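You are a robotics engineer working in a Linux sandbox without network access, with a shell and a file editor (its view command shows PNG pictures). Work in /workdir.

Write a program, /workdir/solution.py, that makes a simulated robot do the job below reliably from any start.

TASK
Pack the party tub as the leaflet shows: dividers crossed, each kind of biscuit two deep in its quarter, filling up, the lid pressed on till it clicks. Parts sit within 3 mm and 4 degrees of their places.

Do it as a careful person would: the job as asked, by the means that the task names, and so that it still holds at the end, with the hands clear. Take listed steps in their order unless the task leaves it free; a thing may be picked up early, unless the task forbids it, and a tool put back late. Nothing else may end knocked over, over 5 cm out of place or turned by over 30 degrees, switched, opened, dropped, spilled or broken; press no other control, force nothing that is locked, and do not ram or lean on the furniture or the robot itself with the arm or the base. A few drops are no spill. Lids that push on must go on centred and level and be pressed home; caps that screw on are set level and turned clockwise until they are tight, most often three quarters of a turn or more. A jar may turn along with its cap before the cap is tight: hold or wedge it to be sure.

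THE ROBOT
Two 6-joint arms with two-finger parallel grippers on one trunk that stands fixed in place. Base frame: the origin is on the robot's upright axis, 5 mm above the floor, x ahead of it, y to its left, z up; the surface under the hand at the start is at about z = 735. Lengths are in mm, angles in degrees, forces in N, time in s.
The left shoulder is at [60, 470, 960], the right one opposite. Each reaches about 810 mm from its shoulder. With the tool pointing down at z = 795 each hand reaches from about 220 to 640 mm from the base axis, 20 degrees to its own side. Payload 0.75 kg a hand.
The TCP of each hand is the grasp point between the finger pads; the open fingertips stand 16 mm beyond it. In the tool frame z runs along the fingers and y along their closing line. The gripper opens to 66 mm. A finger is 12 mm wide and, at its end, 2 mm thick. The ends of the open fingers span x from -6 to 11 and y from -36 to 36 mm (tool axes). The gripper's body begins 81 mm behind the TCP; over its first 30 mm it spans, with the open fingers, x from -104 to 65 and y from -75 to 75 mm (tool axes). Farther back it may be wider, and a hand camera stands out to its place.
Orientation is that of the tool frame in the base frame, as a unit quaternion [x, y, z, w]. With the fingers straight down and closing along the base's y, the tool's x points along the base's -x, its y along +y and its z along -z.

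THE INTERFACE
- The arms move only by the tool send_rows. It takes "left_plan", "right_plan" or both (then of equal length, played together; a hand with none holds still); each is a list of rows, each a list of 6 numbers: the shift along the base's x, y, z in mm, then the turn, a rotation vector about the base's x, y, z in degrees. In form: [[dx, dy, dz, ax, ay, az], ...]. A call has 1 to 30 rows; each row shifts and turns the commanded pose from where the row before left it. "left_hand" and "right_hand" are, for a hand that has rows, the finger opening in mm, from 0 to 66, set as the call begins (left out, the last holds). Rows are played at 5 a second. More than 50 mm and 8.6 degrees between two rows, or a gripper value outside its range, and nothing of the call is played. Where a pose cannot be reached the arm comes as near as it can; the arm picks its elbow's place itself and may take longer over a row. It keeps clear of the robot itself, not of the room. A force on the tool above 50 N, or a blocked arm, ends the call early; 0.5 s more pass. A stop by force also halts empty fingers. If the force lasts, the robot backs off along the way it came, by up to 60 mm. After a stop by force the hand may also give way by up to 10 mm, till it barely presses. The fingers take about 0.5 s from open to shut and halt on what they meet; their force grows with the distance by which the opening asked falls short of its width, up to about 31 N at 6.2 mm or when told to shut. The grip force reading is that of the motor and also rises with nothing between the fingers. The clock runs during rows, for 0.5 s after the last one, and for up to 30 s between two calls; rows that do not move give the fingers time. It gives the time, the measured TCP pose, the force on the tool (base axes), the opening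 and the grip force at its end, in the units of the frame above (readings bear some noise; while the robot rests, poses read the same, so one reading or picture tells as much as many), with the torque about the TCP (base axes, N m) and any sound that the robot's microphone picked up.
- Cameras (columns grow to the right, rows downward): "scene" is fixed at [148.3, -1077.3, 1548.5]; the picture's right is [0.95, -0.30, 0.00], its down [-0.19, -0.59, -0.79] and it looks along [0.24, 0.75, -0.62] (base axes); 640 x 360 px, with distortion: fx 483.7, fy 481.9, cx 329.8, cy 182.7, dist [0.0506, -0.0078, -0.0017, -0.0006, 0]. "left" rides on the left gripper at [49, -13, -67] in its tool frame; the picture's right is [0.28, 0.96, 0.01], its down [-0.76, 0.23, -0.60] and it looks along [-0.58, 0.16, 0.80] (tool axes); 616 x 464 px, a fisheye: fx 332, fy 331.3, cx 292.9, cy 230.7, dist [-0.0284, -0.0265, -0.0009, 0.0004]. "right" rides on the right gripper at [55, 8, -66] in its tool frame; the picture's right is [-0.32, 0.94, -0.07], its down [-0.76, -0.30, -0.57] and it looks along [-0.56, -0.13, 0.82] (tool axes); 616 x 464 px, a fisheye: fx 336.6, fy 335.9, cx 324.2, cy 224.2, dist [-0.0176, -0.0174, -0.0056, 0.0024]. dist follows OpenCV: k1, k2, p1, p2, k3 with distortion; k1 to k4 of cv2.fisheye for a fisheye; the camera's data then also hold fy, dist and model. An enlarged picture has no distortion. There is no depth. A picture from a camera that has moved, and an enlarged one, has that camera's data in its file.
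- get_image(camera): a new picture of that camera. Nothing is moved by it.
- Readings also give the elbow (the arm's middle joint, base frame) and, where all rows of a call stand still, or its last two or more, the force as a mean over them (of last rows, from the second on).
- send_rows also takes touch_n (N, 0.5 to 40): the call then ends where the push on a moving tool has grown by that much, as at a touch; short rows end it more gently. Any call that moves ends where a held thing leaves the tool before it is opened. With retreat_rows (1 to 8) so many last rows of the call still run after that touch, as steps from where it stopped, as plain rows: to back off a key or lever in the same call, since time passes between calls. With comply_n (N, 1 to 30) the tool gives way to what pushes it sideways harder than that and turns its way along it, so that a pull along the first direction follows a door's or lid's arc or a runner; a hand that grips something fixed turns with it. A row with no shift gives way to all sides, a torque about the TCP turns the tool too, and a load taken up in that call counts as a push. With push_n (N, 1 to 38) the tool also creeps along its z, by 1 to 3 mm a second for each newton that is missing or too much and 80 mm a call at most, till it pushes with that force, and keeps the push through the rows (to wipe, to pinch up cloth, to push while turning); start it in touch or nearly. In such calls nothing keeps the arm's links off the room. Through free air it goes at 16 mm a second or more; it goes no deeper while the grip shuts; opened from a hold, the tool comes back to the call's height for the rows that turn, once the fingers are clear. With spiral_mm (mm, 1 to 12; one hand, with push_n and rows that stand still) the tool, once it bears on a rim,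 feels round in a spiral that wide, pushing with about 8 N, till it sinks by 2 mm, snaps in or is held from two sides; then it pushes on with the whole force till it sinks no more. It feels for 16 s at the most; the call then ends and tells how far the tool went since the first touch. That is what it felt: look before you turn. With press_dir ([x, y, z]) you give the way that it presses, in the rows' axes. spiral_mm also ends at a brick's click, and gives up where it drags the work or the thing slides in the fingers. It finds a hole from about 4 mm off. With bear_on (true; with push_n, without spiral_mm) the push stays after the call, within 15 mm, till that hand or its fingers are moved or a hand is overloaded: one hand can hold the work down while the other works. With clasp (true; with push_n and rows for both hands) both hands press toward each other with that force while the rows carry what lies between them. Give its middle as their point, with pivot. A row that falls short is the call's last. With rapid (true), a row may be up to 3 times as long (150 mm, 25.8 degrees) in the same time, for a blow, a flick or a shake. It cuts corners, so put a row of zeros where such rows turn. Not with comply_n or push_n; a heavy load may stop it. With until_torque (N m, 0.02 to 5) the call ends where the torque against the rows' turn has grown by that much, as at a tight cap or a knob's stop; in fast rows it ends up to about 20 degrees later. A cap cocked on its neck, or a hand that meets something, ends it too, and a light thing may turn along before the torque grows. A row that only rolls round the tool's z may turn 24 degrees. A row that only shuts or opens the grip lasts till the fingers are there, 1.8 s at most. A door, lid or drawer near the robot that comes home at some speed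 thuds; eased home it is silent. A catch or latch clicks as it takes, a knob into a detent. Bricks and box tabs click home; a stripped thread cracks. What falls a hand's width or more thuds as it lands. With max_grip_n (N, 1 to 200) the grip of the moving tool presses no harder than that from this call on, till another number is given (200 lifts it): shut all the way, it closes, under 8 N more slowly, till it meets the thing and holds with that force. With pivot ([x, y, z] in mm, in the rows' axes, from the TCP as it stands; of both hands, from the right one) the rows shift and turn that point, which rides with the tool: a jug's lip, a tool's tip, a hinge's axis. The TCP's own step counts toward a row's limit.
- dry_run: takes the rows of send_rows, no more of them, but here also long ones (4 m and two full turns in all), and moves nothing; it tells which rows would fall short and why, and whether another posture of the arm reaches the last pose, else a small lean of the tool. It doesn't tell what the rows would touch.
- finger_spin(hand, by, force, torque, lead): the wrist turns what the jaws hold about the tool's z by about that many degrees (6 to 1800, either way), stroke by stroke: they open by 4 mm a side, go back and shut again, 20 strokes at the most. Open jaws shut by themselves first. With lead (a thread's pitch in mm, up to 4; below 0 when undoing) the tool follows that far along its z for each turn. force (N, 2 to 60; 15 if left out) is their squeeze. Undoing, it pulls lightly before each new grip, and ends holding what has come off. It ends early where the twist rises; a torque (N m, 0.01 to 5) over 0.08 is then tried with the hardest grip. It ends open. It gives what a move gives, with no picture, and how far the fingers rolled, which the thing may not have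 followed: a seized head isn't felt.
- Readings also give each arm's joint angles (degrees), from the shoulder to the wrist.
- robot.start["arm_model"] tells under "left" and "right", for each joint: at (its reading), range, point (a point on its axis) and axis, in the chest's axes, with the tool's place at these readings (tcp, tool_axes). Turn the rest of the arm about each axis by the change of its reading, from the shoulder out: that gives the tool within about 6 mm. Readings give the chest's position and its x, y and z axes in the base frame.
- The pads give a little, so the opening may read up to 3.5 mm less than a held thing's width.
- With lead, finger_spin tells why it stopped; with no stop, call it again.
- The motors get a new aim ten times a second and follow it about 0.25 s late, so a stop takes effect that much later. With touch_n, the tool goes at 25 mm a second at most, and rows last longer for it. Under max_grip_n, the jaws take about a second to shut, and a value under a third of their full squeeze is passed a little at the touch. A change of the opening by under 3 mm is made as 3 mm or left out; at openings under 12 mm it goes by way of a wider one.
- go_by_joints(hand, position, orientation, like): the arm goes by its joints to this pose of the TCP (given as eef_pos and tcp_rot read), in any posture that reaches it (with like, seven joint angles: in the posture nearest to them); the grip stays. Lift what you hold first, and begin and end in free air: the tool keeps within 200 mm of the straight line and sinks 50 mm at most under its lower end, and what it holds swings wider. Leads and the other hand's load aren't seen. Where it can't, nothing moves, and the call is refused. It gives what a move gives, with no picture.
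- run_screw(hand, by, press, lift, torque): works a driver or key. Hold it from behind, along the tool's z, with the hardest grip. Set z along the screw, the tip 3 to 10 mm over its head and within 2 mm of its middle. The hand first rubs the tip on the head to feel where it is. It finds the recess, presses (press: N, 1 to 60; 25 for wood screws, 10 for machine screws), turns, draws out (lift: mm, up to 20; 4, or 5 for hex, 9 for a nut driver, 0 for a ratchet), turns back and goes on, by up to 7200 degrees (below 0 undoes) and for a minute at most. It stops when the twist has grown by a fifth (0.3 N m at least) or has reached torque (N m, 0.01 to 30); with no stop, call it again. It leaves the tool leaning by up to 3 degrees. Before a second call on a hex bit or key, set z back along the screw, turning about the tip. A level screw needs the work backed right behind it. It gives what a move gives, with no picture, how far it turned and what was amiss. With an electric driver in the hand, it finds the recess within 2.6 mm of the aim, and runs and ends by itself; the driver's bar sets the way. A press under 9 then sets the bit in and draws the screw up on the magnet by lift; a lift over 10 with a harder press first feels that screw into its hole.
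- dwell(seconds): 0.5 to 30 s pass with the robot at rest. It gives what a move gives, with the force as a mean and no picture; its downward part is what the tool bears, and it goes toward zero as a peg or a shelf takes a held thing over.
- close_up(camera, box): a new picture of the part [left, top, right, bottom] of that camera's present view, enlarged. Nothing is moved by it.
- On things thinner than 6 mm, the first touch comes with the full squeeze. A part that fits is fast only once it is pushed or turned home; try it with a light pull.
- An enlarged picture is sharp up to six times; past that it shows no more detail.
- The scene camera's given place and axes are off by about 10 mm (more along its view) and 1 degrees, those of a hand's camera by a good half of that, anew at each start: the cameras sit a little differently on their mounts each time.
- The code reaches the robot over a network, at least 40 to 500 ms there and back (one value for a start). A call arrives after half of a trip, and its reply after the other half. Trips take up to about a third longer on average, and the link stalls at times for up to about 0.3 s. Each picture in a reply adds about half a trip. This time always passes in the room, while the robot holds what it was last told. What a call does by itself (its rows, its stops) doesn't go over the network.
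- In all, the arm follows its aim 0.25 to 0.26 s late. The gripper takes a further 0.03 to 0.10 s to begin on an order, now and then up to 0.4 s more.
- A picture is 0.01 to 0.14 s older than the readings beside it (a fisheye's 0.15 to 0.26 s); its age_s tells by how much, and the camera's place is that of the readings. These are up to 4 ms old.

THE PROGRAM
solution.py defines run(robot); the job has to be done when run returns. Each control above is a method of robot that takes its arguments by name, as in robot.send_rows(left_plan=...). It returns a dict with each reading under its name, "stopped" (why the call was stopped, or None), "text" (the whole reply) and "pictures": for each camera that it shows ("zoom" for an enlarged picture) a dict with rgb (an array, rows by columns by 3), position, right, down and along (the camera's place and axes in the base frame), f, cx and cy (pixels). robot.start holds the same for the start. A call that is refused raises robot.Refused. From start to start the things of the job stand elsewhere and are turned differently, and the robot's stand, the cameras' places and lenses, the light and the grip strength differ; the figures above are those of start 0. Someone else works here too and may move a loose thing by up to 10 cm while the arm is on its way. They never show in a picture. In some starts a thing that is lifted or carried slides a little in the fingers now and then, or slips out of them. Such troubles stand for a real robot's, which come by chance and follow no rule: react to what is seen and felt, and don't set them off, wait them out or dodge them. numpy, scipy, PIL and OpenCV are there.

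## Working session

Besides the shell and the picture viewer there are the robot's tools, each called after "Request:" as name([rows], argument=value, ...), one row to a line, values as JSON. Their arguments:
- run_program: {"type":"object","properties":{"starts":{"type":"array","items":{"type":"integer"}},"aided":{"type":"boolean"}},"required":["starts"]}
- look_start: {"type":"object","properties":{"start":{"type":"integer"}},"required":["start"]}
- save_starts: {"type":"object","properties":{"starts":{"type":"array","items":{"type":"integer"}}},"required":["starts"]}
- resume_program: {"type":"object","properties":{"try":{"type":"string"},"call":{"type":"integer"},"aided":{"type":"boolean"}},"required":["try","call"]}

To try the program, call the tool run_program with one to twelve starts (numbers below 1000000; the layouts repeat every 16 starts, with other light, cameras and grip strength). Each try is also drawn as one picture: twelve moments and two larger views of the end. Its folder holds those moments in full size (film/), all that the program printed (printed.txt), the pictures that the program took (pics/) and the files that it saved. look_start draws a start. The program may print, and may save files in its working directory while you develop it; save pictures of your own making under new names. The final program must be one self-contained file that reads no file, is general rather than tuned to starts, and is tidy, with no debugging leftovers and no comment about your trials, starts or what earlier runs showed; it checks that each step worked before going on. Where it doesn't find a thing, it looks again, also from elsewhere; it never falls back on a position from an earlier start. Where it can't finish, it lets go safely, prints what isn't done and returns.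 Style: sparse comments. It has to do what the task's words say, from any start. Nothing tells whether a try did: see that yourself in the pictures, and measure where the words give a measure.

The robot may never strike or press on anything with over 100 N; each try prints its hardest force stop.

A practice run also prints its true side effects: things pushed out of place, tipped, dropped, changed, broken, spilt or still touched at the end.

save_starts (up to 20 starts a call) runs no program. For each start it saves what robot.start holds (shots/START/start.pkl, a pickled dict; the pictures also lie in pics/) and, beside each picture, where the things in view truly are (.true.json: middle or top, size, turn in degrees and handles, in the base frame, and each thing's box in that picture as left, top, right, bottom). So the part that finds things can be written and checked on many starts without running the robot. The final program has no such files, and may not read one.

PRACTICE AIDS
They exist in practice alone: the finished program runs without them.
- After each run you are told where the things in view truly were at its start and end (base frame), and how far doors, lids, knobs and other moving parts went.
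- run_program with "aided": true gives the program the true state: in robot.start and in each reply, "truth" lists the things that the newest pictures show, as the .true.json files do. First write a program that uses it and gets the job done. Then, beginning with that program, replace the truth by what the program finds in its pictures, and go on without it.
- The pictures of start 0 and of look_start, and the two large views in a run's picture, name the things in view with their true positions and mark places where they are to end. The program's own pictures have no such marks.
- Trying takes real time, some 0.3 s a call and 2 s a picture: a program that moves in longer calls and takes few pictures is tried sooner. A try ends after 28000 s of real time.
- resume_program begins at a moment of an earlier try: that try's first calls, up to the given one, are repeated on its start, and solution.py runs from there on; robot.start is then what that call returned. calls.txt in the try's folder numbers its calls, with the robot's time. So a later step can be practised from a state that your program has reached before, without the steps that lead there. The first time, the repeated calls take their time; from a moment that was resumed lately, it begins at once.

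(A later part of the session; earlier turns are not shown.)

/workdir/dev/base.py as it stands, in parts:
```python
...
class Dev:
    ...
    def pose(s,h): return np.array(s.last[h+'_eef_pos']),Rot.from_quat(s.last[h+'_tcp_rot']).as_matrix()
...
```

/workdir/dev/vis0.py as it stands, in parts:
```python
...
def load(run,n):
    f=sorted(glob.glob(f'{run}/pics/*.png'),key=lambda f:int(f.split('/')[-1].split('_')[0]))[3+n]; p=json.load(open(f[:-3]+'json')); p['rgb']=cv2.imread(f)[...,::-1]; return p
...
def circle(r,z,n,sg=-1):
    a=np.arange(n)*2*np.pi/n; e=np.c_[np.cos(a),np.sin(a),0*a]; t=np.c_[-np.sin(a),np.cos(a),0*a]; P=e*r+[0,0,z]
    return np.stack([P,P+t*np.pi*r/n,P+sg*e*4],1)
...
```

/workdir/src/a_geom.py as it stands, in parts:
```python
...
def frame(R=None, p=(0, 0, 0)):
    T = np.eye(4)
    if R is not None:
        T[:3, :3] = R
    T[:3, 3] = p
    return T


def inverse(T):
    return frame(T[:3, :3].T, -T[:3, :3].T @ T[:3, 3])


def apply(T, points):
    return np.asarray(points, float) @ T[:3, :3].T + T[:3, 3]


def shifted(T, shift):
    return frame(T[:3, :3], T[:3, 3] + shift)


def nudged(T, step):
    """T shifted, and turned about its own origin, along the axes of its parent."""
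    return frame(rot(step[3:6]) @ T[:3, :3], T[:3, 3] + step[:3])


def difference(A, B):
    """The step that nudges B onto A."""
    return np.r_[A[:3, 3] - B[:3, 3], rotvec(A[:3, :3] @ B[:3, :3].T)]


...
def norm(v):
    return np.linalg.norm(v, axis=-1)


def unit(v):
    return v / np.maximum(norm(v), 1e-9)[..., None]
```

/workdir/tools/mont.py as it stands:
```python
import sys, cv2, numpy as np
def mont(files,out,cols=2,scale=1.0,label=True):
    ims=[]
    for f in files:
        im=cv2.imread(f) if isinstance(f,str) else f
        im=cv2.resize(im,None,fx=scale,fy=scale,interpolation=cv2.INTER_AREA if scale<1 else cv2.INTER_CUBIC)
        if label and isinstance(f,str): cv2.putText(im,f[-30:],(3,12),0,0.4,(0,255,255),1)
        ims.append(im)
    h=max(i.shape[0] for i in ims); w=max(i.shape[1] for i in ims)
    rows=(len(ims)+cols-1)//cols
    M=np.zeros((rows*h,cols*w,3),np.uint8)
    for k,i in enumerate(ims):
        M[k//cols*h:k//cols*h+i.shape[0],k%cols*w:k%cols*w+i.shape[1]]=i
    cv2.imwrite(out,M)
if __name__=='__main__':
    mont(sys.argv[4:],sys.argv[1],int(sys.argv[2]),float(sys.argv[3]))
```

Request:
run_program(starts=[16,17,18,19,20,23,24,26,27,29], aided=true)

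```text
start 16: the program ran to its end; ended at 41 s after 37 calls; force stops 0; side effects: none; picture: runs/009_start16/film.png
truly, at the start (base frame, mm): party tub middle [383.0, -60.0, 757.0], turned -98.0 degrees; tub divider middle [327.0, -404.0, 759.0], turned -174.0 degrees; tub divider middle [347.0, -437.0, 759.0], turned -175.0 degrees; pandan biscuit middle [371.0, 67.0, 744.0], turned 18.0 degrees; pandan biscuit middle [302.0, 269.0, 744.0], turned -10.0 degrees; chocolate biscuit middle [391.0, 127.0, 744.0], turned 37.0 degrees; chocolate biscuit middle [325.0, 204.0, 744.0], turned -118.0 degrees; strawberry biscuit middle [306.0, 137.0, 744.0], turned 66.0 degrees; strawberry biscuit middle [378.0, 229.0, 744.0], turned 40.0 degrees; butter biscuit middle [385.0, 294.0, 744.0], turned 77.0 degrees; butter biscuit middle [313.0, 84.0, 744.0], turned -99.0 degrees; tub lid middle [306.0, -270.0, 758.0], turned -165.0 degrees; middle bearing block middle [486.0, 349.0, 754.0], turned -96.0 degrees; lower bearing block middle [441.0, 391.0, 743.0], turned -52.0 degrees; middle bearing block middle [483.0, 471.0, 754.0], turned -62.0 degrees; lower bearing block middle [355.0, 378.0, 743.0], turned -107.0 degrees
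truly, at the end (base frame, mm): party tub middle [383.0, -60.0, 757.0], turned -98.0 degrees; tub divider middle [327.0, -404.0, 759.0], turned -174.0 degrees; tub divider middle [347.0, -437.0, 759.0], turned -175.0 degrees; pandan biscuit middle [371.0, 67.0, 744.0], turned 18.0 degrees; pandan biscuit middle [302.0, 269.0, 744.0], turned -10.0 degrees; chocolate biscuit middle [391.0, 127.0, 744.0], turned 37.0 degrees; chocolate biscuit middle [325.0, 204.0, 744.0], turned -118.0 degrees; strawberry biscuit middle [306.0, 137.0, 744.0], turned 66.0 degrees; strawberry biscuit middle [378.0, 229.0, 744.0], turned 40.0 degrees; butter biscuit middle [385.0, 294.0, 744.0], turned 77.0 degrees; butter biscuit middle [313.0, 84.0, 744.0], turned -99.0 degrees; tub lid middle [306.0, -270.0, 758.0], turned -165.0 degrees; lower bearing block middle [355.0, 378.0, 743.0], turned -107.0 degrees; biscuit tray middle [346.0, 185.0, 739.0], turned -87.0 degrees; lower bearing block middle [441.0, 391.0, 743.0], turned -52.0 degrees; middle bearing block middle [486.0, 349.0, 754.0], turned -96.0 degrees

start 17: the program ran to its end; ended at 46 s after 37 calls; force stops 0; side effects: none; picture: runs/009_start17/film.png
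truly, at the start (base frame, mm): party tub middle [401.0, -345.0, 760.0], turned -95.0 degrees; tub divider middle [297.0, -692.0, 761.0], turned 157.0 degrees; tub divider middle [296.0, -741.0, 761.0], turned 157.0 degrees; pandan biscuit middle [369.0, 54.0, 745.0], turned -62.0 degrees; pandan biscuit middle [418.0, -16.0, 745.0], turned 78.0 degrees; chocolate biscuit middle [352.0, -188.0, 745.0], turned -126.0 degrees; chocolate biscuit middle [436.0, -118.0, 745.0], turned 88.0 degrees; strawberry biscuit middle [368.0, -119.0, 745.0], turned 99.0 degrees; strawberry biscuit middle [437.0, 56.0, 745.0], turned 148.0 degrees; butter biscuit middle [348.0, -25.0, 745.0], turned -80.0 degrees; butter biscuit middle [437.0, -181.0, 745.0], turned 164.0 degrees; tub lid middle [319.0, -558.0, 760.0], turned 2.0 degrees; biscuit tray middle [394.0, -69.0, 740.0], turned -90.0 degrees; lid board middle [326.0, -624.0, 746.0], turned -113.0 degrees; lower bearing block middle [542.0, 63.0, 745.0], turned -49.0 degrees; lower bearing block middle [561.0, 150.0, 745.0], turned -45.0 degrees
truly, at the end (base frame, mm): party tub middle [401.0, -345.0, 760.0], turned -95.0 degrees; tub divider middle [297.0, -692.0, 761.0], turned 157.0 degrees; tub divider middle [296.0, -741.0, 761.0], turned 157.0 degrees; pandan biscuit middle [369.0, 54.0, 745.0], turned -62.0 degrees; pandan biscuit middle [418.0, -16.0, 745.0], turned 78.0 degrees; chocolate biscuit middle [352.0, -188.0, 745.0], turned -126.0 degrees; chocolate biscuit middle [436.0, -118.0, 745.0], turned 88.0 degrees; strawberry biscuit middle [368.0, -119.0, 745.0], turned 99.0 degrees; strawberry biscuit middle [437.0, 56.0, 745.0], turned 148.0 degrees; butter biscuit middle [348.0, -25.0, 745.0], turned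 -80.0 degrees; butter biscuit middle [437.0, -181.0, 745.0], turned 164.0 degrees; tub lid middle [319.0, -558.0, 760.0], turned 2.0 degrees; lid board middle [326.0, -624.0, 746.0], turned -113.0 degrees; lower bearing block middle [561.0, 150.0, 745.0], turned -45.0 degrees; biscuit tray middle [394.0, -69.0, 740.0], turned -90.0 degrees; lower bearing block middle [542.0, 63.0, 745.0], turned -49.0 degrees

start 18: the program ran to its end; ended at 54 s after 37 calls; force stops 0; side effects: none; picture: runs/009_start18/film.png
truly, at the start (base frame, mm): party tub middle [314.0, -282.0, 756.0], turned -96.0 degrees; tub divider middle [251.0, -602.0, 758.0], turned 170.0 degrees; tub divider middle [228.0, -672.0, 758.0], turned 171.0 degrees; pandan biscuit middle [259.0, 87.0, 743.0], turned -112.0 degrees; pandan biscuit middle [286.0, 142.0, 743.0], turned -69.0 degrees; chocolate biscuit middle [300.0, 1.0, 743.0], turned -131.0 degrees; chocolate biscuit middle [261.0, -45.0, 743.0], turned -129.0 degrees; strawberry biscuit middle [242.0, 31.0, 743.0], turned 127.0 degrees; strawberry biscuit middle [313.0, 56.0, 743.0], turned -144.0 degrees; butter biscuit middle [353.0, 145.0, 743.0], turned 74.0 degrees; butter biscuit middle [199.0, -48.0, 743.0], turned 100.0 degrees; tub lid middle [252.0, -474.0, 757.0], turned -107.0 degrees; biscuit tray middle [271.0, 53.0, 738.0], turned -112.0 degrees; lower bearing block middle [417.0, 98.0, 742.0], turned -45.0 degrees; middle bearing block middle [501.0, 119.0, 755.0], turned -96.0 degrees; party tub leaflet middle [671.0, -240.0, 865.0], turned -97.0 degrees
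truly, at the end (base frame, mm): party tub middle [314.0, -282.0, 756.0], turned -96.0 degrees; tub divider middle [251.0, -602.0, 758.0], turned 170.0 degrees; tub divider middle [228.0, -672.0, 758.0], turned 171.0 degrees; pandan biscuit middle [259.0, 87.0, 743.0], turned -112.0 degrees; pandan biscuit middle [286.0, 142.0, 743.0], turned -69.0 degrees; chocolate biscuit middle [300.0, 1.0, 743.0], turned -131.0 degrees; chocolate biscuit middle [261.0, -45.0, 743.0], turned -129.0 degrees; strawberry biscuit middle [242.0, 31.0, 743.0], turned 127.0 degrees; strawberry biscuit middle [313.0, 56.0, 743.0], turned -144.0 degrees; butter biscuit middle [353.0, 145.0, 743.0], turned 74.0 degrees; butter biscuit middle [199.0, -48.0, 743.0], turned 100.0 degrees; tub lid middle [252.0, -474.0, 757.0], turned -107.0 degrees; lower bearing block middle [434.0, 239.0, 742.0], turned -59.0 degrees; lid board middle [247.0, -549.0, 743.0], turned -99.0 degrees; middle bearing block middle [509.0, 216.0, 755.0], turned -79.0 degrees; party tub leaflet middle [671.0, -240.0, 865.0], turned -97.0 degrees

start 19: the program ran to its end; ended at 42 s after 37 calls; force stops 0; side effects: none; picture: runs/009_start19/film.png
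truly, at the start (base frame, mm): party tub middle [486.0, -114.0, 769.0], turned -84.0 degrees; tub divider middle [628.0, -431.0, 771.0], turned -163.0 degrees; tub divider middle [663.0, -468.0, 771.0], turned -136.0 degrees; chocolate biscuit middle [433.0, 33.0, 757.0], turned 94.0 degrees; chocolate biscuit middle [332.0, 154.0, 757.0], turned -49.0 degrees; pandan biscuit middle [431.0, 150.0, 757.0], turned 166.0 degrees; pandan biscuit middle [410.0, 84.0, 757.0], turned -93.0 degrees; strawberry biscuit middle [399.0, 249.0, 757.0], turned -66.0 degrees; strawberry biscuit middle [347.0, 101.0, 757.0], turned -86.0 degrees; butter biscuit middle [334.0, 217.0, 757.0], turned 6.0 degrees; butter biscuit middle [341.0, 6.0, 757.0], turned -169.0 degrees; tub lid middle [576.0, -302.0, 770.0], turned -21.0 degrees; biscuit tray middle [382.0, 133.0, 752.0], turned -84.0 degrees; lower bearing block middle [508.0, 288.0, 757.0], turned -56.0 degrees; lower bearing block middle [461.0, 365.0, 757.0], turned -35.0 degrees; middle bearing block middle [620.0, 282.0, 769.0], turned -16.0 degrees
truly, at the end (base frame, mm): party tub middle [486.0, -114.0, 769.0], turned -84.0 degrees; tub divider middle [628.0, -431.0, 771.0], turned -163.0 degrees; tub divider middle [663.0, -468.0, 771.0], turned -136.0 degrees; chocolate biscuit middle [433.0, 33.0, 757.0], turned 94.0 degrees; chocolate biscuit middle [332.0, 154.0, 757.0], turned -49.0 degrees; pandan biscuit middle [431.0, 150.0, 757.0], turned 166.0 degrees; pandan biscuit middle [410.0, 84.0, 757.0], turned -93.0 degrees; strawberry biscuit middle [399.0, 249.0, 757.0], turned -66.0 degrees; strawberry biscuit middle [347.0, 101.0, 757.0], turned -86.0 degrees; butter biscuit middle [334.0, 217.0, 757.0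], turned 6.0 degrees; butter biscuit middle [341.0, 6.0, 757.0], turned -169.0 degrees; tub lid middle [576.0, -302.0, 770.0], turned -21.0 degrees; lower bearing block middle [461.0, 365.0, 757.0], turned -35.0 degrees; lower bearing block middle [508.0, 288.0, 757.0], turned -56.0 degrees; biscuit tray middle [382.0, 133.0, 752.0], turned -84.0 degrees; middle bearing block middle [528.0, 437.0, 769.0], turned -78.0 degrees

start 20: the program ran to its end; ended at 42 s after 37 calls; force stops 0; side effects: none; picture: runs/009_start20/film.png
truly, at the start (base frame, mm): party tub middle [422.0, -43.0, 761.0], turned -99.0 degrees; tub divider middle [411.0, -379.0, 763.0], turned -166.0 degrees; tub divider middle [423.0, -417.0, 763.0], turned -168.0 degrees; chocolate biscuit middle [423.0, 273.0, 749.0], turned -60.0 degrees; chocolate biscuit middle [352.0, 113.0, 749.0], turned -87.0 degrees; pandan biscuit middle [360.0, 262.0, 749.0], turned -174.0 degrees; pandan biscuit middle [435.0, 133.0, 749.0], turned -25.0 degrees; strawberry biscuit middle [354.0, 178.0, 749.0], turned 18.0 degrees; strawberry biscuit middle [459.0, 323.0, 749.0], turned 61.0 degrees; butter biscuit middle [426.0, 186.0, 749.0], turned 48.0 degrees; butter biscuit middle [365.0, 317.0, 749.0], turned -104.0 degrees; tub lid middle [388.0, -271.0, 762.0], turned 23.0 degrees; biscuit tray middle [403.0, 224.0, 744.0], turned -91.0 degrees; lower bearing block middle [475.0, 448.0, 748.0], turned -47.0 degrees; lower bearing block middle [543.0, 363.0, 748.0], turned -88.0 degrees; middle bearing block middle [597.0, 328.0, 760.0], turned -55.0 degrees
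truly, at the end (base frame, mm): party tub middle [422.0, -43.0, 761.0], turned -99.0 degrees; tub divider middle [411.0, -379.0, 763.0], turned -166.0 degrees; tub divider middle [423.0, -417.0, 763.0], turned -168.0 degrees; chocolate biscuit middle [423.0, 273.0, 749.0], turned -60.0 degrees; chocolate biscuit middle [352.0, 113.0, 749.0], turned -87.0 degrees; pandan biscuit middle [360.0, 262.0, 749.0], turned -174.0 degrees; pandan biscuit middle [435.0, 133.0, 749.0], turned -25.0 degrees; strawberry biscuit middle [354.0, 178.0, 749.0], turned 18.0 degrees; strawberry biscuit middle [459.0, 323.0, 749.0], turned 61.0 degrees; butter biscuit middle [426.0, 186.0, 749.0], turned 48.0 degrees; butter biscuit middle [365.0, 317.0, 749.0], turned -104.0 degrees; tub lid middle [388.0, -271.0, 762.0], turned 23.0 degrees; biscuit tray middle [403.0, 224.0, 744.0], turned -91.0 degrees; lid board middle [394.0, -314.0, 748.0], turned -76.0 degrees; lower bearing block middle [475.0, 448.0, 748.0], turned -47.0 degrees; lower bearing block middle [543.0, 363.0, 748.0], turned -88.0 degrees

start 23: the program ran to its end; ended at 51 s after 37 calls; force stops 0; side effects: none; picture: runs/009_start23/film.png
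truly, at the start (base frame, mm): party tub middle [374.0, -251.0, 769.0], turned -99.0 degrees; tub divider middle [292.0, -584.0, 770.0], turned 180.0 degrees; tub divider middle [301.0, -615.0, 770.0], turned 172.0 degrees; pandan biscuit middle [314.0, 183.0, 756.0], turned -94.0 degrees; pandan biscuit middle [366.0, 27.0, 756.0], turned 0.0 degrees; chocolate biscuit middle [302.0, -23.0, 756.0], turned 72.0 degrees; chocolate biscuit middle [304.0, 127.0, 756.0], turned 37.0 degrees; strawberry biscuit middle [302.0, 36.0, 756.0], turned 152.0 degrees; strawberry biscuit middle [379.0, -41.0, 756.0], turned -111.0 degrees; butter biscuit middle [363.0, 202.0, 756.0], turned 7.0 degrees; butter biscuit middle [388.0, 87.0, 756.0], turned 157.0 degrees; tub lid middle [292.0, -463.0, 769.0], turned -161.0 degrees; biscuit tray middle [335.0, 72.0, 752.0], turned -90.0 degrees; lower bearing block middle [410.0, 283.0, 756.0], turned -80.0 degrees; lower bearing block middle [484.0, 176.0, 756.0], turned -102.0 degrees; middle bearing block middle [543.0, 129.0, 768.0], turned -116.0 degrees
truly, at the end (base frame, mm): party tub middle [374.0, -251.0, 769.0], turned -99.0 degrees; tub divider middle [292.0, -584.0, 770.0], turned 180.0 degrees; tub divider middle [301.0, -615.0, 770.0], turned 172.0 degrees; pandan biscuit middle [314.0, 183.0, 756.0], turned -94.0 degrees; pandan biscuit middle [366.0, 27.0, 756.0], turned 0.0 degrees; chocolate biscuit middle [302.0, -23.0, 756.0], turned 72.0 degrees; chocolate biscuit middle [304.0, 127.0, 756.0], turned 37.0 degrees; strawberry biscuit middle [302.0, 36.0, 756.0], turned 152.0 degrees; strawberry biscuit middle [379.0, -41.0, 756.0], turned -111.0 degrees; butter biscuit middle [363.0, 202.0, 756.0],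 turned 7.0 degrees; butter biscuit middle [388.0, 87.0, 756.0], turned 157.0 degrees; tub lid middle [292.0, -463.0, 769.0], turned -161.0 degrees; lower bearing block middle [410.0, 283.0, 756.0], turned -80.0 degrees; lid board middle [292.0, -519.0, 756.0], turned -90.0 degrees; middle bearing block middle [538.0, 289.0, 768.0], turned -59.0 degrees; lower bearing block middle [484.0, 176.0, 756.0], turned -102.0 degrees

start 24: the program ran to its end; ended at 50 s after 37 calls; force stops 0; side effects: none; picture: runs/009_start24/film.png
truly, at the start (base frame, mm): party tub middle [472.0, -197.0, 766.0], turned -73.0 degrees; tub divider middle [499.0, -559.0, 767.0], turned 158.0 degrees; tub divider middle [494.0, -627.0, 767.0], turned -178.0 degrees; pandan biscuit middle [355.0, -45.0, 752.0], turned -145.0 degrees; pandan biscuit middle [404.0, 99.0, 752.0], turned -150.0 degrees; chocolate biscuit middle [329.0, 151.0, 752.0], turned -147.0 degrees; chocolate biscuit middle [415.0, 190.0, 752.0], turned 60.0 degrees; strawberry biscuit middle [339.0, 88.0, 752.0], turned 22.0 degrees; strawberry biscuit middle [335.0, 17.0, 752.0], turned 159.0 degrees; butter biscuit middle [425.0, 45.0, 752.0], turned -148.0 degrees; butter biscuit middle [421.0, -45.0, 752.0], turned 81.0 degrees; tub lid middle [477.0, -420.0, 766.0], turned 97.0 degrees; biscuit tray middle [387.0, 68.0, 746.0], turned -86.0 degrees; lower bearing block middle [515.0, 206.0, 750.0], turned -60.0 degrees; lower bearing block middle [496.0, 262.0, 750.0], turned -95.0 degrees; middle bearing block middle [580.0, 178.0, 762.0], turned -49.0 degrees
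truly, at the end (base frame, mm): party tub middle [472.0, -197.0, 766.0], turned -73.0 degrees; tub divider middle [499.0, -559.0, 767.0], turned 158.0 degrees; tub divider middle [494.0, -627.0, 767.0], turned -178.0 degrees; pandan biscuit middle [355.0, -45.0, 752.0], turned -145.0 degrees; pandan biscuit middle [404.0, 99.0, 752.0], turned -150.0 degrees; chocolate biscuit middle [329.0, 151.0, 752.0], turned -147.0 degrees; chocolate biscuit middle [415.0, 190.0, 752.0], turned 60.0 degrees; strawberry biscuit middle [339.0, 88.0, 752.0], turned 22.0 degrees; strawberry biscuit middle [335.0, 17.0, 752.0], turned 159.0 degrees; butter biscuit middle [425.0, 45.0, 752.0], turned -148.0 degrees; butter biscuit middle [421.0, -45.0, 752.0], turned 81.0 degrees; tub lid middle [477.0, -420.0, 766.0], turned 97.0 degrees; lower bearing block middle [496.0, 262.0, 750.0], turned -95.0 degrees; lid board middle [487.0, -480.0, 752.0], turned -85.0 degrees; lower bearing block middle [515.0, 206.0, 750.0], turned -60.0 degrees; biscuit tray middle [387.0, 68.0, 746.0], turned -86.0 degrees

start 26: the program ran to its end; ended at 43 s after 37 calls; force stops 0; side effects: none; picture: runs/009_start26/film.png
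truly, at the start (base frame, mm): party tub middle [405.0, -177.0, 767.0], turned -68.0 degrees; tub divider middle [460.0, -527.0, 768.0], turned -173.0 degrees; tub divider middle [467.0, -584.0, 768.0], turned 163.0 degrees; chocolate biscuit middle [280.0, 111.0, 753.0], turned -124.0 degrees; chocolate biscuit middle [374.0, -3.0, 753.0], turned -167.0 degrees; pandan biscuit middle [266.0, 195.0, 753.0], turned -110.0 degrees; pandan biscuit middle [311.0, -30.0, 753.0], turned -75.0 degrees; strawberry biscuit middle [354.0, 109.0, 753.0], turned 92.0 degrees; strawberry biscuit middle [300.0, 41.0, 753.0], turned 77.0 degrees; butter biscuit middle [346.0, 188.0, 753.0], turned -106.0 degrees; butter biscuit middle [365.0, 51.0, 753.0], turned -74.0 degrees; tub lid middle [426.0, -407.0, 767.0], turned -80.0 degrees; biscuit tray middle [318.0, 83.0, 748.0], turned -82.0 degrees; lower bearing block middle [433.0, 232.0, 751.0], turned -122.0 degrees; middle bearing block middle [518.0, 249.0, 763.0], turned -80.0 degrees; middle bearing block middle [507.0, 315.0, 763.0], turned -39.0 degrees
truly, at the end (base frame, mm): party tub middle [405.0, -177.0, 767.0], turned -68.0 degrees; tub divider middle [460.0, -527.0, 768.0], turned -173.0 degrees; tub divider middle [467.0, -584.0, 768.0], turned 163.0 degrees; chocolate biscuit middle [280.0, 111.0, 753.0], turned -124.0 degrees; chocolate biscuit middle [374.0, -3.0, 753.0], turned -167.0 degrees; pandan biscuit middle [266.0, 195.0, 753.0], turned -110.0 degrees; pandan biscuit middle [311.0, -30.0, 753.0], turned -75.0 degrees; strawberry biscuit middle [354.0, 109.0, 753.0], turned 92.0 degrees; strawberry biscuit middle [300.0, 41.0, 753.0], turned 77.0 degrees; butter biscuit middle [346.0, 188.0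, 753.0], turned -106.0 degrees; butter biscuit middle [365.0, 51.0, 753.0], turned -74.0 degrees; tub lid middle [426.0, -407.0, 767.0], turned -80.0 degrees; lower bearing block middle [434.0, 358.0, 751.0], turned -56.0 degrees; lower bearing block middle [433.0, 232.0, 751.0], turned -122.0 degrees; middle bearing block middle [507.0, 315.0, 763.0], turned -39.0 degrees; middle bearing block middle [518.0, 249.0, 763.0], turned -80.0 degrees

start 27: the program ran to its end; ended at 49 s after 37 calls; force stops 0; side effects: none; picture: runs/009_start27/film.png
truly, at the start (base frame, mm): party tub middle [352.0, -269.0, 760.0], turned 170.0 degrees; tub divider middle [315.0, -572.0, 762.0], turned 176.0 degrees; tub divider middle [303.0, -637.0, 762.0], turned 175.0 degrees; chocolate biscuit middle [322.0, 148.0, 747.0], turned -97.0 degrees; chocolate biscuit middle [409.0, 38.0, 747.0], turned -176.0 degrees; pandan biscuit middle [422.0, 129.0, 747.0], turned -43.0 degrees; pandan biscuit middle [374.0, -83.0, 747.0], turned 98.0 degrees; strawberry biscuit middle [295.0, -66.0, 747.0], turned -103.0 degrees; strawberry biscuit middle [344.0, 62.0, 747.0], turned 175.0 degrees; butter biscuit middle [327.0, -14.0, 747.0], turned 141.0 degrees; butter biscuit middle [383.0, -9.0, 747.0], turned 35.0 degrees; tub lid middle [326.0, -450.0, 761.0], turned 84.0 degrees; biscuit tray middle [355.0, 31.0, 742.0], turned -102.0 degrees; lid board middle [314.0, -516.0, 747.0], turned -95.0 degrees; lower bearing block middle [537.0, 198.0, 746.0], turned -79.0 degrees
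truly, at the end (base frame, mm): party tub middle [352.0, -269.0, 760.0], turned 170.0 degrees; tub divider middle [315.0, -572.0, 762.0], turned 176.0 degrees; tub divider middle [303.0, -637.0, 762.0], turned 175.0 degrees; chocolate biscuit middle [322.0, 148.0, 747.0], turned -97.0 degrees; chocolate biscuit middle [409.0, 38.0, 747.0], turned -176.0 degrees; pandan biscuit middle [422.0, 129.0, 747.0], turned -43.0 degrees; pandan biscuit middle [374.0, -83.0, 747.0], turned 98.0 degrees; strawberry biscuit middle [295.0, -66.0, 747.0], turned -103.0 degrees; strawberry biscuit middle [344.0, 62.0, 747.0], turned 175.0 degrees; butter biscuit middle [327.0, -14.0, 747.0], turned 141.0 degrees; butter biscuit middle [383.0, -9.0, 747.0], turned 35.0 degrees; tub lid middle [326.0, -450.0, 761.0], turned 84.0 degrees; lid board middle [314.0, -516.0, 747.0], turned -95.0 degrees; lower bearing block middle [543.0, 252.0, 746.0], turned -72.0 degrees; lower bearing block middle [537.0, 198.0, 746.0], turned -79.0 degrees; biscuit tray middle [355.0, 31.0, 742.0], turned -102.0 degrees

start 29: the program ran to its end; ended at 49 s after 37 calls; force stops 0; side effects: none; picture: runs/009_start29/film.png
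truly, at the start (base frame, mm): party tub middle [443.0, -149.0, 758.0], turned -88.0 degrees; tub divider middle [541.0, -462.0, 760.0], turned 157.0 degrees; tub divider middle [513.0, -490.0, 760.0], turned 156.0 degrees; pandan biscuit middle [468.0, 17.0, 746.0], turned -148.0 degrees; pandan biscuit middle [543.0, 207.0, 746.0], turned -123.0 degrees; chocolate biscuit middle [555.0, 148.0, 746.0], turned -120.0 degrees; chocolate biscuit middle [550.0, 80.0, 746.0], turned 59.0 degrees; strawberry biscuit middle [523.0, 21.0, 746.0], turned 37.0 degrees; strawberry biscuit middle [464.0, 213.0, 746.0], turned -19.0 degrees; butter biscuit middle [473.0, 140.0, 746.0], turned 39.0 degrees; butter biscuit middle [455.0, 89.0, 746.0], turned 64.0 degrees; tub lid middle [531.0, -323.0, 759.0], turned 4.0 degrees; biscuit tray middle [509.0, 111.0, 741.0], turned -96.0 degrees; lower bearing block middle [585.0, 321.0, 745.0], turned -87.0 degrees; lower bearing block middle [574.0, 398.0, 745.0], turned -80.0 degrees; middle bearing block middle [668.0, 292.0, 757.0], turned -89.0 degrees
truly, at the end (base frame, mm): party tub middle [443.0, -149.0, 758.0], turned -88.0 degrees; tub divider middle [541.0, -462.0, 760.0], turned 157.0 degrees; tub divider middle [513.0, -490.0, 760.0], turned 156.0 degrees; pandan biscuit middle [468.0, 17.0, 746.0], turned -148.0 degrees; pandan biscuit middle [543.0, 207.0, 746.0], turned -123.0 degrees; chocolate biscuit middle [555.0, 148.0, 746.0], turned -120.0 degrees; chocolate biscuit middle [550.0, 80.0, 746.0], turned 59.0 degrees; strawberry biscuit middle [523.0, 21.0, 746.0], turned 37.0 degrees; strawberry biscuit middle [464.0, 213.0, 746.0], turned -19.0 degrees; butter biscuit middle [473.0, 140.0, 746.0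], turned 39.0 degrees; butter biscuit middle [455.0, 89.0, 746.0], turned 64.0 degrees; tub lid middle [531.0, -323.0, 759.0], turned 4.0 degrees; lid board middle [567.0, -402.0, 746.0], turned -113.0 degrees; lower bearing block middle [574.0, 398.0, 745.0], turned -80.0 degrees; lower bearing block middle [585.0, 321.0, 745.0], turned -87.0 degrees; biscuit tray middle [509.0, 111.0, 741.0], turned -96.0 degrees
```

```bash
cd /workdir; cat >> dev/vis0.py <<'E'
def pics(run):
    L=[e for e in pickle.load(open(run+'/log.pkl','rb')) if e[0]=='pic']
    return [dict(i=i,cam=e[2],tag=e[3],r=e[5]) for i,e in enumerate(L)]
def tagged(run,tag,k=0): return load(run,[p['i'] for p in pics(run) if p['tag']==tag][k])
RUNS=sorted(glob.glob('runs/009_*'))
E
python3 - <<'E'
import sys; sys.path.insert(0,'dev')
from vis0 import *
ims=[]
for r in RUNS[1:9]:
    ims+=[np.ascontiguousarray(tagged(r,t)['rgb'][:480,:,::-1]) for t in('divxz','div0z')]
mont(ims,'view/a.png',4,.68)
E
```

```text
(no output)
```

View /workdir/view/a.png

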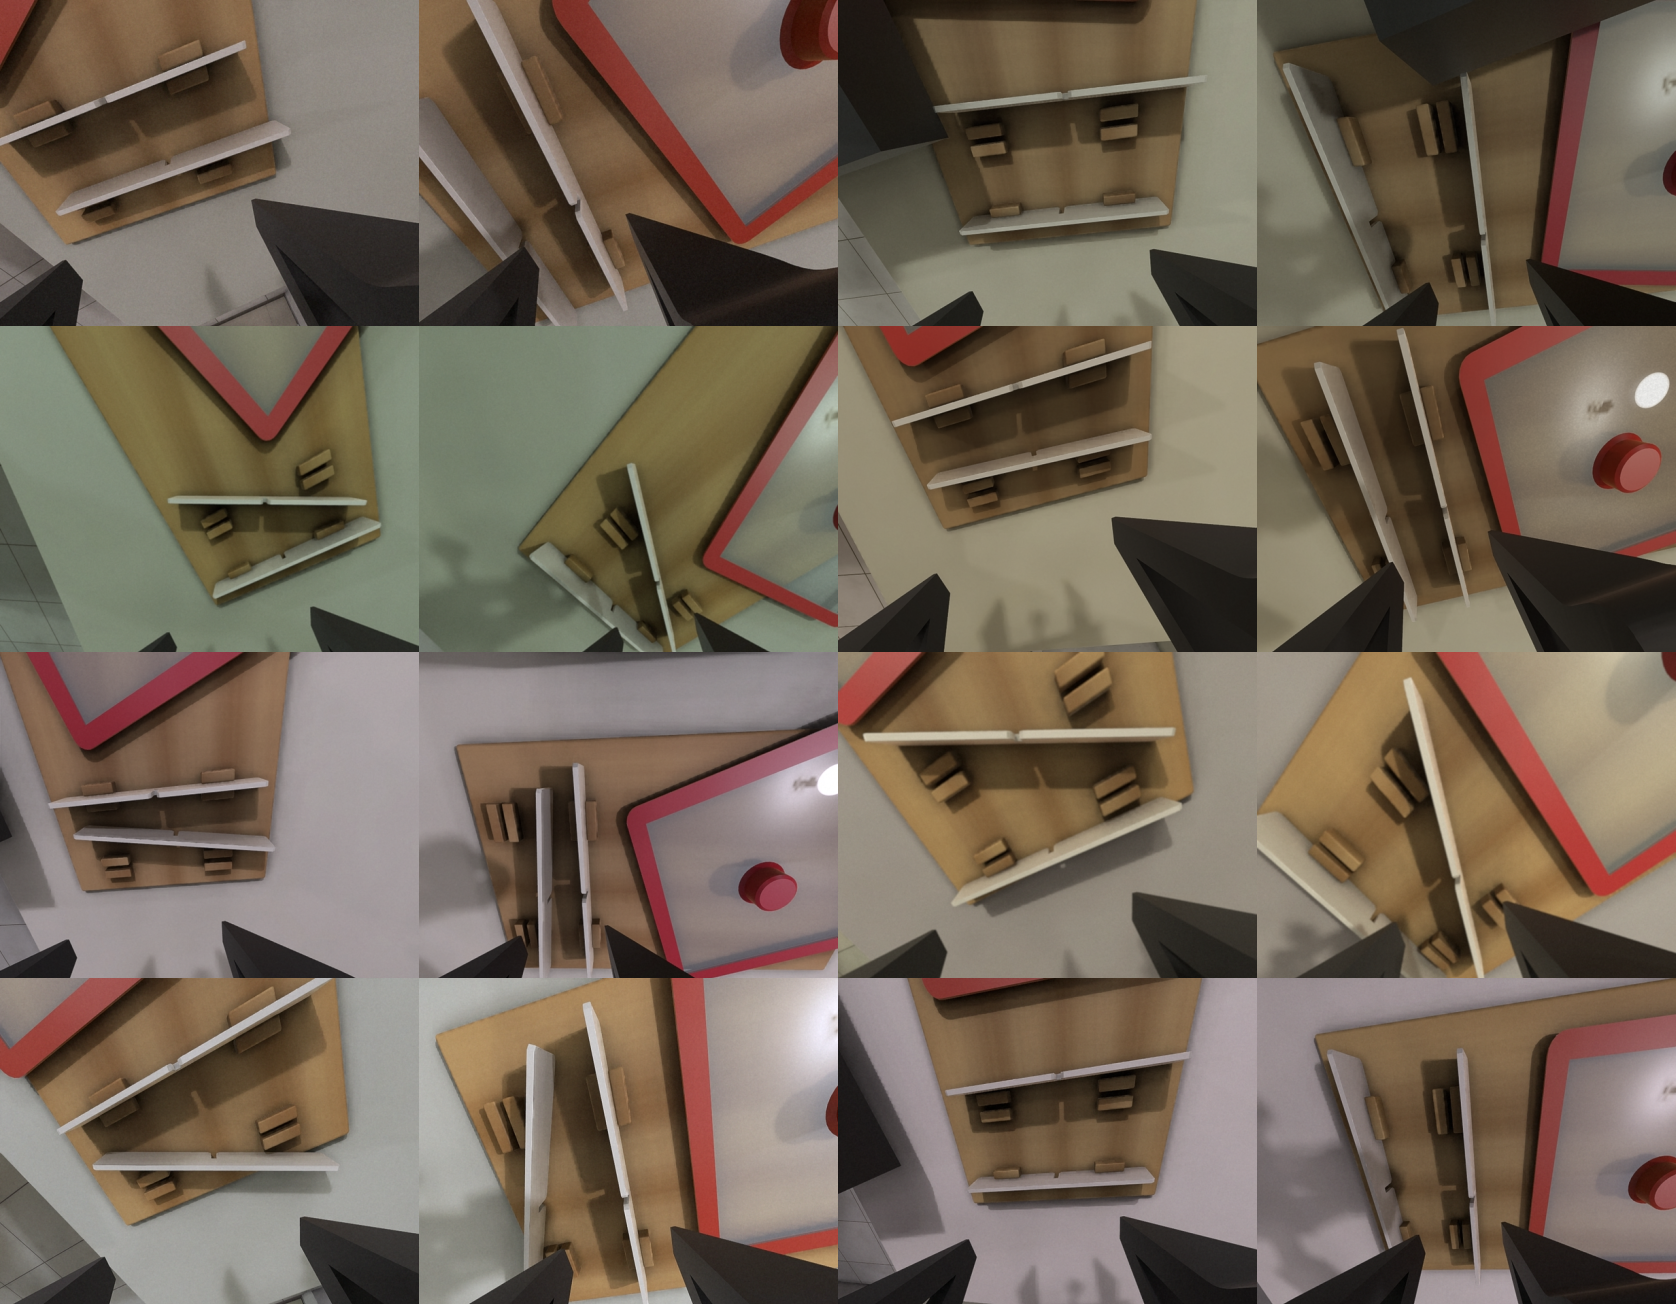

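```bash
cd /workdir; cat > src/b_view.py <<'E'
# ---------------------------------------------------------------- pictures

class View:
    """A picture, its lens, and colour channels in which a wanted edge is a step of about 1."""

    def __init__(self, picture, camera):
        self.camera = camera
        self.focal = np.array([picture["f"], picture.get("fy", picture["f"])], float)
        self.centre = np.array([picture["cx"], picture["cy"]], float)
        self.fisheye = picture.get("model") == "fisheye"
        self.dist = picture.get("dist")
        u, _, vt = np.linalg.svd(np.c_[picture["right"], picture["down"], picture["along"]])
        self.given_pose = frame(u @ vt, picture["position"])
        self.joints = None

        rgb = cv2.GaussianBlur(np.asarray(picture["rgb"], np.float32), (0, 0), 0.7) + 4
        some = rgb[::4, ::4].reshape(-1, 3)
        some = some[some.min(1) >= np.percentile(some.min(1), 80)]
        self.rgb = rgb / np.median(some, 0)
        self.size = np.array(rgb.shape[1::-1])
        self.hidden = np.zeros(rgb.shape[:2], np.float32)
        r, g, b = cv2.split(self.rgb)
        light = (r + g + b) / 3
        self.channels = {
            "light": light / 0.4,
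            "dark": -light / 0.4,
            "tint": np.clip(np.log((b + g) / (2 * r)), -0.12, 0.12) / 0.03,
            "red": (r + b - 2 * g) / (light + 0.03),
            "pale": -(r - b) / (r + b + 0.03) / 0.25,
            "colour": np.sqrt(((r - g) ** 2 + (g - b) ** 2 + (b - r) ** 2) / 2) / (light + 0.05) / 0.35,
        }
        murky = (light < 0.3) | (self.channels["colour"] > 0.6)
        self.murky = cv2.dilate(murky.astype(np.float32), np.ones((5, 5), np.uint8))

    def project(self, points):
        """Pixels of points in the camera's frame."""
        x, y, z = np.moveaxis(np.asarray(points, float), -1, 0)
        d = self.dist
        if self.fisheye:
            r = np.hypot(x, y) + 1e-9
            t = np.arctan2(r, z)
            t2 = np.minimum(t, 1.2) ** 2
            gain = t * (1 + t2 * (d[0] + t2 * (d[1] + t2 * (d[2] + t2 * d[3])))) / r
            x, y = x * gain, y * gain
        else:
            x, y = x / np.maximum(z, 1.0), y / np.maximum(z, 1.0)
            if d is not None:
                r2 = np.minimum(x * x + y * y, 2.0)
                gain = 1 + r2 * (d[0] + r2 * (d[1] + r2 * d[4]))
                x, y = (x * gain + 2 * d[2] * x * y + d[3] * (r2 + 2 * x * x),
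                        y * gain + d[2] * (r2 + 2 * y * y) + 2 * d[3] * x * y)
        return np.stack([x, y], -1) * self.focal + self.centre

    def hide(self, points, margin=3):
        """Marks the convex outline of these camera-frame points as covered."""
        hull = cv2.convexHull(np.clip(self.project(points), -5000, 5000).astype(np.int32))
        cv2.fillConvexPoly(self.hidden, hull, 1.0)
        cv2.polylines(self.hidden, [hull], True, 1.0, 2 * margin)


def sample(image, pixels):
    """Values of the image at these pixels, NaN outside it."""
    grid = np.clip(pixels, -9, 9999).reshape(len(pixels), -1, 2).astype(np.float32)
    values = cv2.remap(image, grid, None, cv2.INTER_LINEAR, borderMode=cv2.BORDER_CONSTANT,
                       borderValue=(np.nan,) * 3)
    return values.reshape(pixels.shape[:-1] + image.shape[2:])


# ---------------------------------------------------------------- fitting outlines
# An outline is a list of (channel, pieces). A piece of edge is three points: its middle, its end,
# and a point on the side where the channel is higher.

def line(start, end, side, count):
    start, end = np.asarray(start, float), np.asarray(end, float)
    middle = start + (np.arange(count)[:, None] + 0.5) / count * (end - start)
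    return np.stack([middle, middle + (end - start) / (2 * count), middle + side], 1)


def ring(radius, z, count):
    angle = np.arange(count) * 2 * np.pi / count
    return np.c_[radius * np.cos(angle), radius * np.sin(angle), np.full(count, z)]


def silhouette(points, eye):
    """Index pairs of the edges that bound the convex hull of the points as seen from the eye."""
    rays = unit(points - eye)
    ahead = unit(rays.mean(0))
    across = unit(np.cross(ahead, np.eye(3)[np.argmin(abs(ahead))]))
    flat = np.c_[rays @ across, rays @ np.cross(ahead, across)] / np.maximum(rays @ ahead, 0.05)[:, None]
    order = cv2.convexHull(flat.astype(np.float32), returnPoints=False).ravel()
    return list(zip(order, np.roll(order, -1)))


def find_edges(view, channel, pieces, reach):
    """Searches across each piece (camera frame) for its step: pixels, normals, seen and found flags."""
    pixels = view.project(pieces)
    along = pixels[:, 1] - pixels[:, 0]
    normal = unit(along[:, ::-1] * [1, -1])
    normal *= np.where(((pixels[:, 2] - pixels[:, 0]) * normal).sum(1) < 0, -1, 1)[:, None]
    offsets = np.arange(-np.ceil(reach) - 3, np.ceil(reach) + 3.1, 0.5)
    grid = (pixels[:, 0, None, None] + offsets[None, :, None, None] * normal[:, None, None]
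            + np.linspace(-1, 1, 9)[None, None, :, None] * along[:, None, None])
    cover = view.hidden + view.murky if channel == "tint" else view.hidden
    blocked = ndimage.maximum_filter1d(~(sample(cover, grid).max(2) < 0.5), 7, axis=1)
    colours = np.nan_to_num(sample(view.rgb, grid).mean(2))
    slopes = 7 * ndimage.gaussian_filter1d(colours, 2.0, order=1, axis=1, mode="nearest")
    if channel == "any":
        steps = norm(slopes) / 0.2
    else:
        profile = np.nan_to_num(sample(view.channels[channel], grid).mean(2))
        steps = 7 * ndimage.gaussian_filter1d(profile, 2.4, order=1, axis=1, mode="nearest")

    def peak(strength, weight):
        crest = (strength >= np.roll(strength, 1, 1)) & (strength >= np.roll(strength, -1, 1))
        score = strength * weight * crest * ~blocked * (abs(offsets) <= reach + 0.5)
        best = np.clip(score.argmax(1), 5, len(offsets) - 6)
        low, top, high = (strength[rows, best + i] for i in (-1, 0, 1))
        fine = np.clip(0.25 * (low - high) / np.minimum(low - 2 * top + high, -1e-9), -0.5, 0.5)
        return best, offsets[best] + fine, top * (score[rows, best] > 0)

    rows = np.arange(len(pieces))
    best, offset, height = peak(steps, np.exp(-0.5 * (offsets / reach) ** 2))
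    if channel != "tint":
        # colour ratios put a blurred edge too far into its darker side
        contrast = colours[rows, best + 5] - colours[rows, best - 5]
        _, exact, sharp = peak((slopes * contrast[:, None]).sum(2), abs(offsets - offset[:, None]) <= 2)
        offset = np.where(sharp > 0, exact, offset)
    seen = ~blocked[:, len(offsets) // 2]
    return pixels[:, 0] + offset[:, None] * normal, normal, seen, seen & (height > 0.25)


class Fit:
    """The pose, in the camera's frame, that lays a shape's outline on the picture's edges."""

    def __init__(self, view, shape, start, expected, spread, reach):
        stiffness = np.linalg.inv(spread)
        self.pose = start
        while True:
            outline = [(c, p) for c, p in shape(inverse(self.pose)[:3, 3]) if len(p)]
            points = np.concatenate([p[:, 0] for _, p in outline])
            placed = apply(self.pose, points)
            moves = np.stack([view.project(placed + 0.1 * e) - view.project(placed) for e in np.eye(3)], 2) * 10
            inside = (abs(view.project(placed) / view.size - 0.5) < 0.5).all(1)
            per_mm = np.median(np.sqrt((moves[inside] ** 2).sum((1, 2)) / 2)) if inside.any() else 1.0
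            search = np.clip(reach * per_mm, 2.0, 40.0)
            edges = [find_edges(view, c, apply(self.pose, p), search) for c, p in outline]
            pixels, normals, seen, found = (np.concatenate(column) for column in zip(*edges))
            gradient = np.einsum("ni,nij->nj", normals, moves)
            noise = np.hypot(0.35, 0.2 * norm(gradient))
            jacobian = np.c_[gradient, np.radians(np.cross(placed - self.pose[:3, 3], gradient))]
            # neighbouring pieces share their errors
            weight = found / noise ** 2 * min(1.0, 24 / max(found.sum(), 1))
            for _ in range(5):
                miss = ((view.project(apply(self.pose, points)) - pixels) * normals).sum(1) * found
                robust = weight / (1 + (miss / np.maximum(1.5 * noise, search / 4)) ** 2)
                self.information = jacobian.T @ (jacobian * robust[:, None])
                self.pull = jacobian.T @ (robust * miss)
                step = -np.linalg.solve(self.information + stiffness,
                                        self.pull + stiffness @ difference(self.pose, expected))
                self.pose = nudged(self.pose, step)
                self.pull += self.information @ step
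            if reach < 0.8:
                break
            reach *= 0.65
        self.points, self.seen = points, seen
        self.matched = found & (abs(miss) < 2.5 * noise)
        self.count = int(self.matched.sum())
        self.share = self.count / max(seen.sum(), 1)
        away = difference(self.pose, expected)
        self.surprise = float(np.sqrt(away @ stiffness @ away))
E
cat > dev/lib.py <<'E'
import sys,os,glob,json,pickle
sys.path.insert(0,'/workdir/tools'); sys.path.insert(0,'/workdir/dev')
from mont import mont
for _f in sorted(glob.glob('/workdir/src/*.py')): exec(compile(open(_f).read(),_f,'exec'))
np.set_printoptions(precision=2,suppress=True,linewidth=200,floatmode='fixed',sign=' ')
def picfiles(run): return sorted(glob.glob(f'{run}/pics/*.png'),key=lambda f:(int(f.split('/')[-1].split('_')[0]),f))
def loadf(f): p=json.load(open(f[:-3]+'json')); p['rgb']=cv2.imread(f)[...,::-1]; return p
def load(run,n): return loadf(picfiles(run)[3+n])
def pics(run):
    L=[e for e in pickle.load(open(run+'/log.pkl','rb')) if e[0]=='pic']
    return [dict(i=i,cam=e[2],tag=e[3],r=e[5]) for i,e in enumerate(L)]
RUNS=sorted(glob.glob('/workdir/runs/009_*'))
def show(v): return np.ascontiguousarray(np.clip(v.rgb[...,::-1]*200,0,255).astype(np.uint8))
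def dots(im,uv,col,r=1):
    for u in np.reshape(uv,(-1,2)):
        if abs(u).max()<3000: cv2.circle(im,tuple(int(round(a*8)) for a in u),int(r*8),col,-1,cv2.LINE_AA,3)
    return im
def drawfit(im,v,f):
    uv=v.project(apply(f.pose,f.points)); dots(im,uv[f.matched],(0,255,0)); dots(im,uv[f.seen&~f.matched],(0,0,255)); dots(im,uv[~f.seen],(255,0,0)); return im
E
cat > dev/f1.py <<'E'
from lib import *
# x-: a,b ; x+: a,b ; inner y: c,d ; outer y: c,d ; twist of inner, outer at x+
g0=np.array([-5,-.08, 4.5,.48, 0,.1, 1.5,.36, 0,0])
def verts(g,op,s,H=40):
    V=[]
    for h in(0,H):
        for i,(a,b) in enumerate((g[0:2],g[2:4])):
            for j,(c,d) in enumerate((g[4:6],g[6:8])): V.append([a+b*h,s*(op/2+c+(d+i*g[8+j])*h),16-h])
    return np.array(V)
def pieces(g,op,eye,gg=None):
    out=[]
    for s in(-1,1):
        V=verts(g,op,s); W=V if gg is None else verts(gg,op,s)
        for i,j in silhouette(V,eye):
            L=norm(V[i]-V[j])
            if min(i,j)>=4 or L<4: continue
            a,b=W[i]+(W[j]-W[i])*1/L,W[j]-(W[j]-W[i])*1/L
            out.append(line(a,b,(V.mean(0)-(a+b)/2)*.2,8 if L>20 else 3))
    return np.concatenate(out)
def coarse(v,op,T):
    P=apply(T,pieces(g0,op,inverse(T)[:3,3])); uv=v.project(P); t=uv[:,1]-uv[:,0]; n=unit(t[:,::-1]*[1,-1]); n*=np.sign(((uv[:,2]-uv[:,0])*n).sum(1))[:,None]
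    S=np.array(list(itertools.product(np.arange(-15,15.1,1),np.arange(-15,15.1,1),np.arange(-15,15.1,2.5))))
    U=v.project(P[None,:,0]+S[:,None]); d=np.clip(v.channels['light'],0,1.2)
    sc=np.nansum(sample(d,U-3*n)-sample(d,U+3*n),1); return shifted(T,S[sc.argmax()])
D=[]
for run in RUNS:
    for h in('left','right'):
        items=[]
        for p in pics(run):
            if p['cam']!=h or p['tag'] in('leaf','tub','tubz','divx','bisc') or (p['tag']=='survey' and items): continue
            v=View(load(run,p['i']),h); r=p['r']; T=inverse(v.given_pose)@frame(Rotation.from_quat(r[h+'_tcp_rot']).as_matrix(),r[h+'_eef_pos'])
            if not items: T0=T; T1=coarse(v,r[h+'_opening'],T)
            v.channels={k:v.channels[k] for k in('dark',)}; v.murky=None
            items.append((v,r[h+'_opening']))
        D.append([items,T0,T1])
g=g0.copy(); Wc=np.diag([1/3.5**2]*3+[1/.35**2]*3)
for reach in(8,8,8,8,6,5,4,3,3,2,2):
    H=np.diag(1/np.array([3,.2]*4+[.1,.1])**2); b=H@(g-g0); st=[]; rs=[]
    for items,T0,T in D:
        R=[];Jc=[];Jg=[]
        for v,op in items:
            eye=inverse(T)[:3,3]; P=pieces(g,op,eye); px,n,seen,ok=find_edges(v,'dark',apply(T,P),reach)
            f=lambda T,P:((v.project(apply(T,P[:,0]))-px)*n).sum(1)[ok]
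            r=f(T,P); R.append(r); Jc.append(np.array([f(nudged(T,e*1e-3),P)-r for e in np.eye(6)]).T*1e3); Jg.append(np.array([f(T,pieces(g,op,eye,g+e*1e-3))-r for e in np.eye(len(g))]).T*1e3)
        r=np.concatenate(R); rs.append([np.median(abs(x)) for x in R]); w=1/np.sqrt(1+(r/(reach/4))**2); Jc=np.vstack(Jc)*w[:,None]; Jg=np.vstack(Jg)*w[:,None]; r=r*w
        Ai=np.linalg.inv(Jc.T@Jc+Wc); Bm=Jc.T@Jg; c=Jc.T@r+Wc@difference(T,T0)
        H+=Jg.T@Jg-Bm.T@Ai@Bm; b+=Jg.T@r-Bm.T@Ai@c; st.append((Ai,Bm,c))
    dg=-np.linalg.solve(H,b); g+=dg
    for d,(Ai,Bm,c) in zip(D,st): d[2]=nudged(d[2],-Ai@(c+Bm@dg))
print(np.round(g,3).tolist(), np.sqrt(np.diag(np.linalg.inv(H))))
E=np.array([difference(inverse(T),inverse(T0)) for _,T0,T in D]); print(E.mean(0),E.std(0))
for e,r in zip(E,rs): print(e,np.array(r))
ims=[]
for k in(1,4):
    items,T0,T=D[k*2+1]
    for v,op in(items[0],items[4],items[5]): ims.append(dots(show(v),v.project(apply(T,pieces(g,op,inverse(T)[:3,3])[:,0])),(0,255,0))[-464:])
mont(ims,'view/a.png',3,.8)
E
time python3 dev/f1.py
```

```text
[-1.467, -0.36, 8.383, 0.2, -0.045, 0.101, 1.946, 0.425, 0.01, 0.016] [ 0.74  0.00  0.74  0.00  0.03  0.00  0.12  0.09  0.00  0.09]
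[-0.49  0.25 -1.59 -0.04 -0.00 -0.09] [ 4.43  4.01  6.04  0.28  0.27  0.42]
[ 0.39 -0.79  1.41  0.18 -0.21 -0.05] [ 0.31  0.13  0.10]
[-5.86 -1.70  1.08  0.52  0.26 -1.43] [ 0.23  0.07  0.19  0.15  0.26  0.28  0.20  0.18]
[-5.74  3.69  4.87 -0.20 -0.27  0.01] [ 0.12  0.12  0.11]
[-0.02  3.57 -0.00  0.02  0.26 -0.20] [ 0.17  0.08  0.30  0.12  0.24  0.17  0.21  0.14]
[ 3.96 -5.61 -4.99 -0.62  0.20  0.04] [ 0.25  0.14  0.17]
[-0.04 -1.50  0.84 -0.30 -0.21  0.04] [ 0.24  0.05  0.18  0.15  0.15  0.28  0.26  0.13]
[-1.92 -4.32  2.20 -0.34  0.03 -0.05] [ 0.29  0.08  0.12]
[ 5.16  7.15  1.94  0.06  0.21 -0.12] [ 0.16  0.07  0.24  0.24  0.17  0.23  0.28  0.17]
[ 0.11 -4.02 -2.89 -0.20  0.16 -0.26] [ 0.30  0.13  0.12]
[ 2.35  7.54 -5.86  0.33 -0.23  0.21] [ 0.27  0.19  0.22  0.18  0.12  0.28  0.36  0.12]
[-7.47 -0.47 10.84  0.34  0.07 -0.60] [ 0.28  0.13  0.09]
[ 10.07   3.87 -16.24   0.01   0.04  -0.37] [ 0.25  0.11  0.28  0.29  0.28  0.22  0.26  0.21]
[-3.62  2.22 -0.40 -0.07  0.28  0.43] [ 0.15  0.11  0.11]
[-2.88  0.69  5.95 -0.30  0.12  0.48] [ 0.11  0.10  0.19  0.13  0.13  0.20  0.23  0.11]
[ 4.89  0.15 -9.43 -0.48  0.31  0.30] [ 0.30  0.10  0.14]
[-3.03 -4.30  1.92 -0.03  0.03 -0.04] [ 0.32  0.08  0.11  0.38  0.15  0.39  0.30  0.11]
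[ 4.48 -4.46 -7.76 -0.08 -0.15 -0.41] [ 0.13  0.11  0.14]
[-2.25  7.10 -2.76  0.20 -0.33  0.52] [ 0.16  0.17  0.23  0.26  0.18  0.21  0.21  0.15]
[-2.52 -2.29 -9.52  0.18  0.22 -0.18] [ 0.21  0.09  0.08]
[-5.91 -1.48 -3.10 -0.04 -0.81 -0.21] [ 0.19  0.19  0.17  0.14  0.38  0.37  0.20  0.09]
real	0m9.914s
user	0m9.350s
sys	0m0.752s
```

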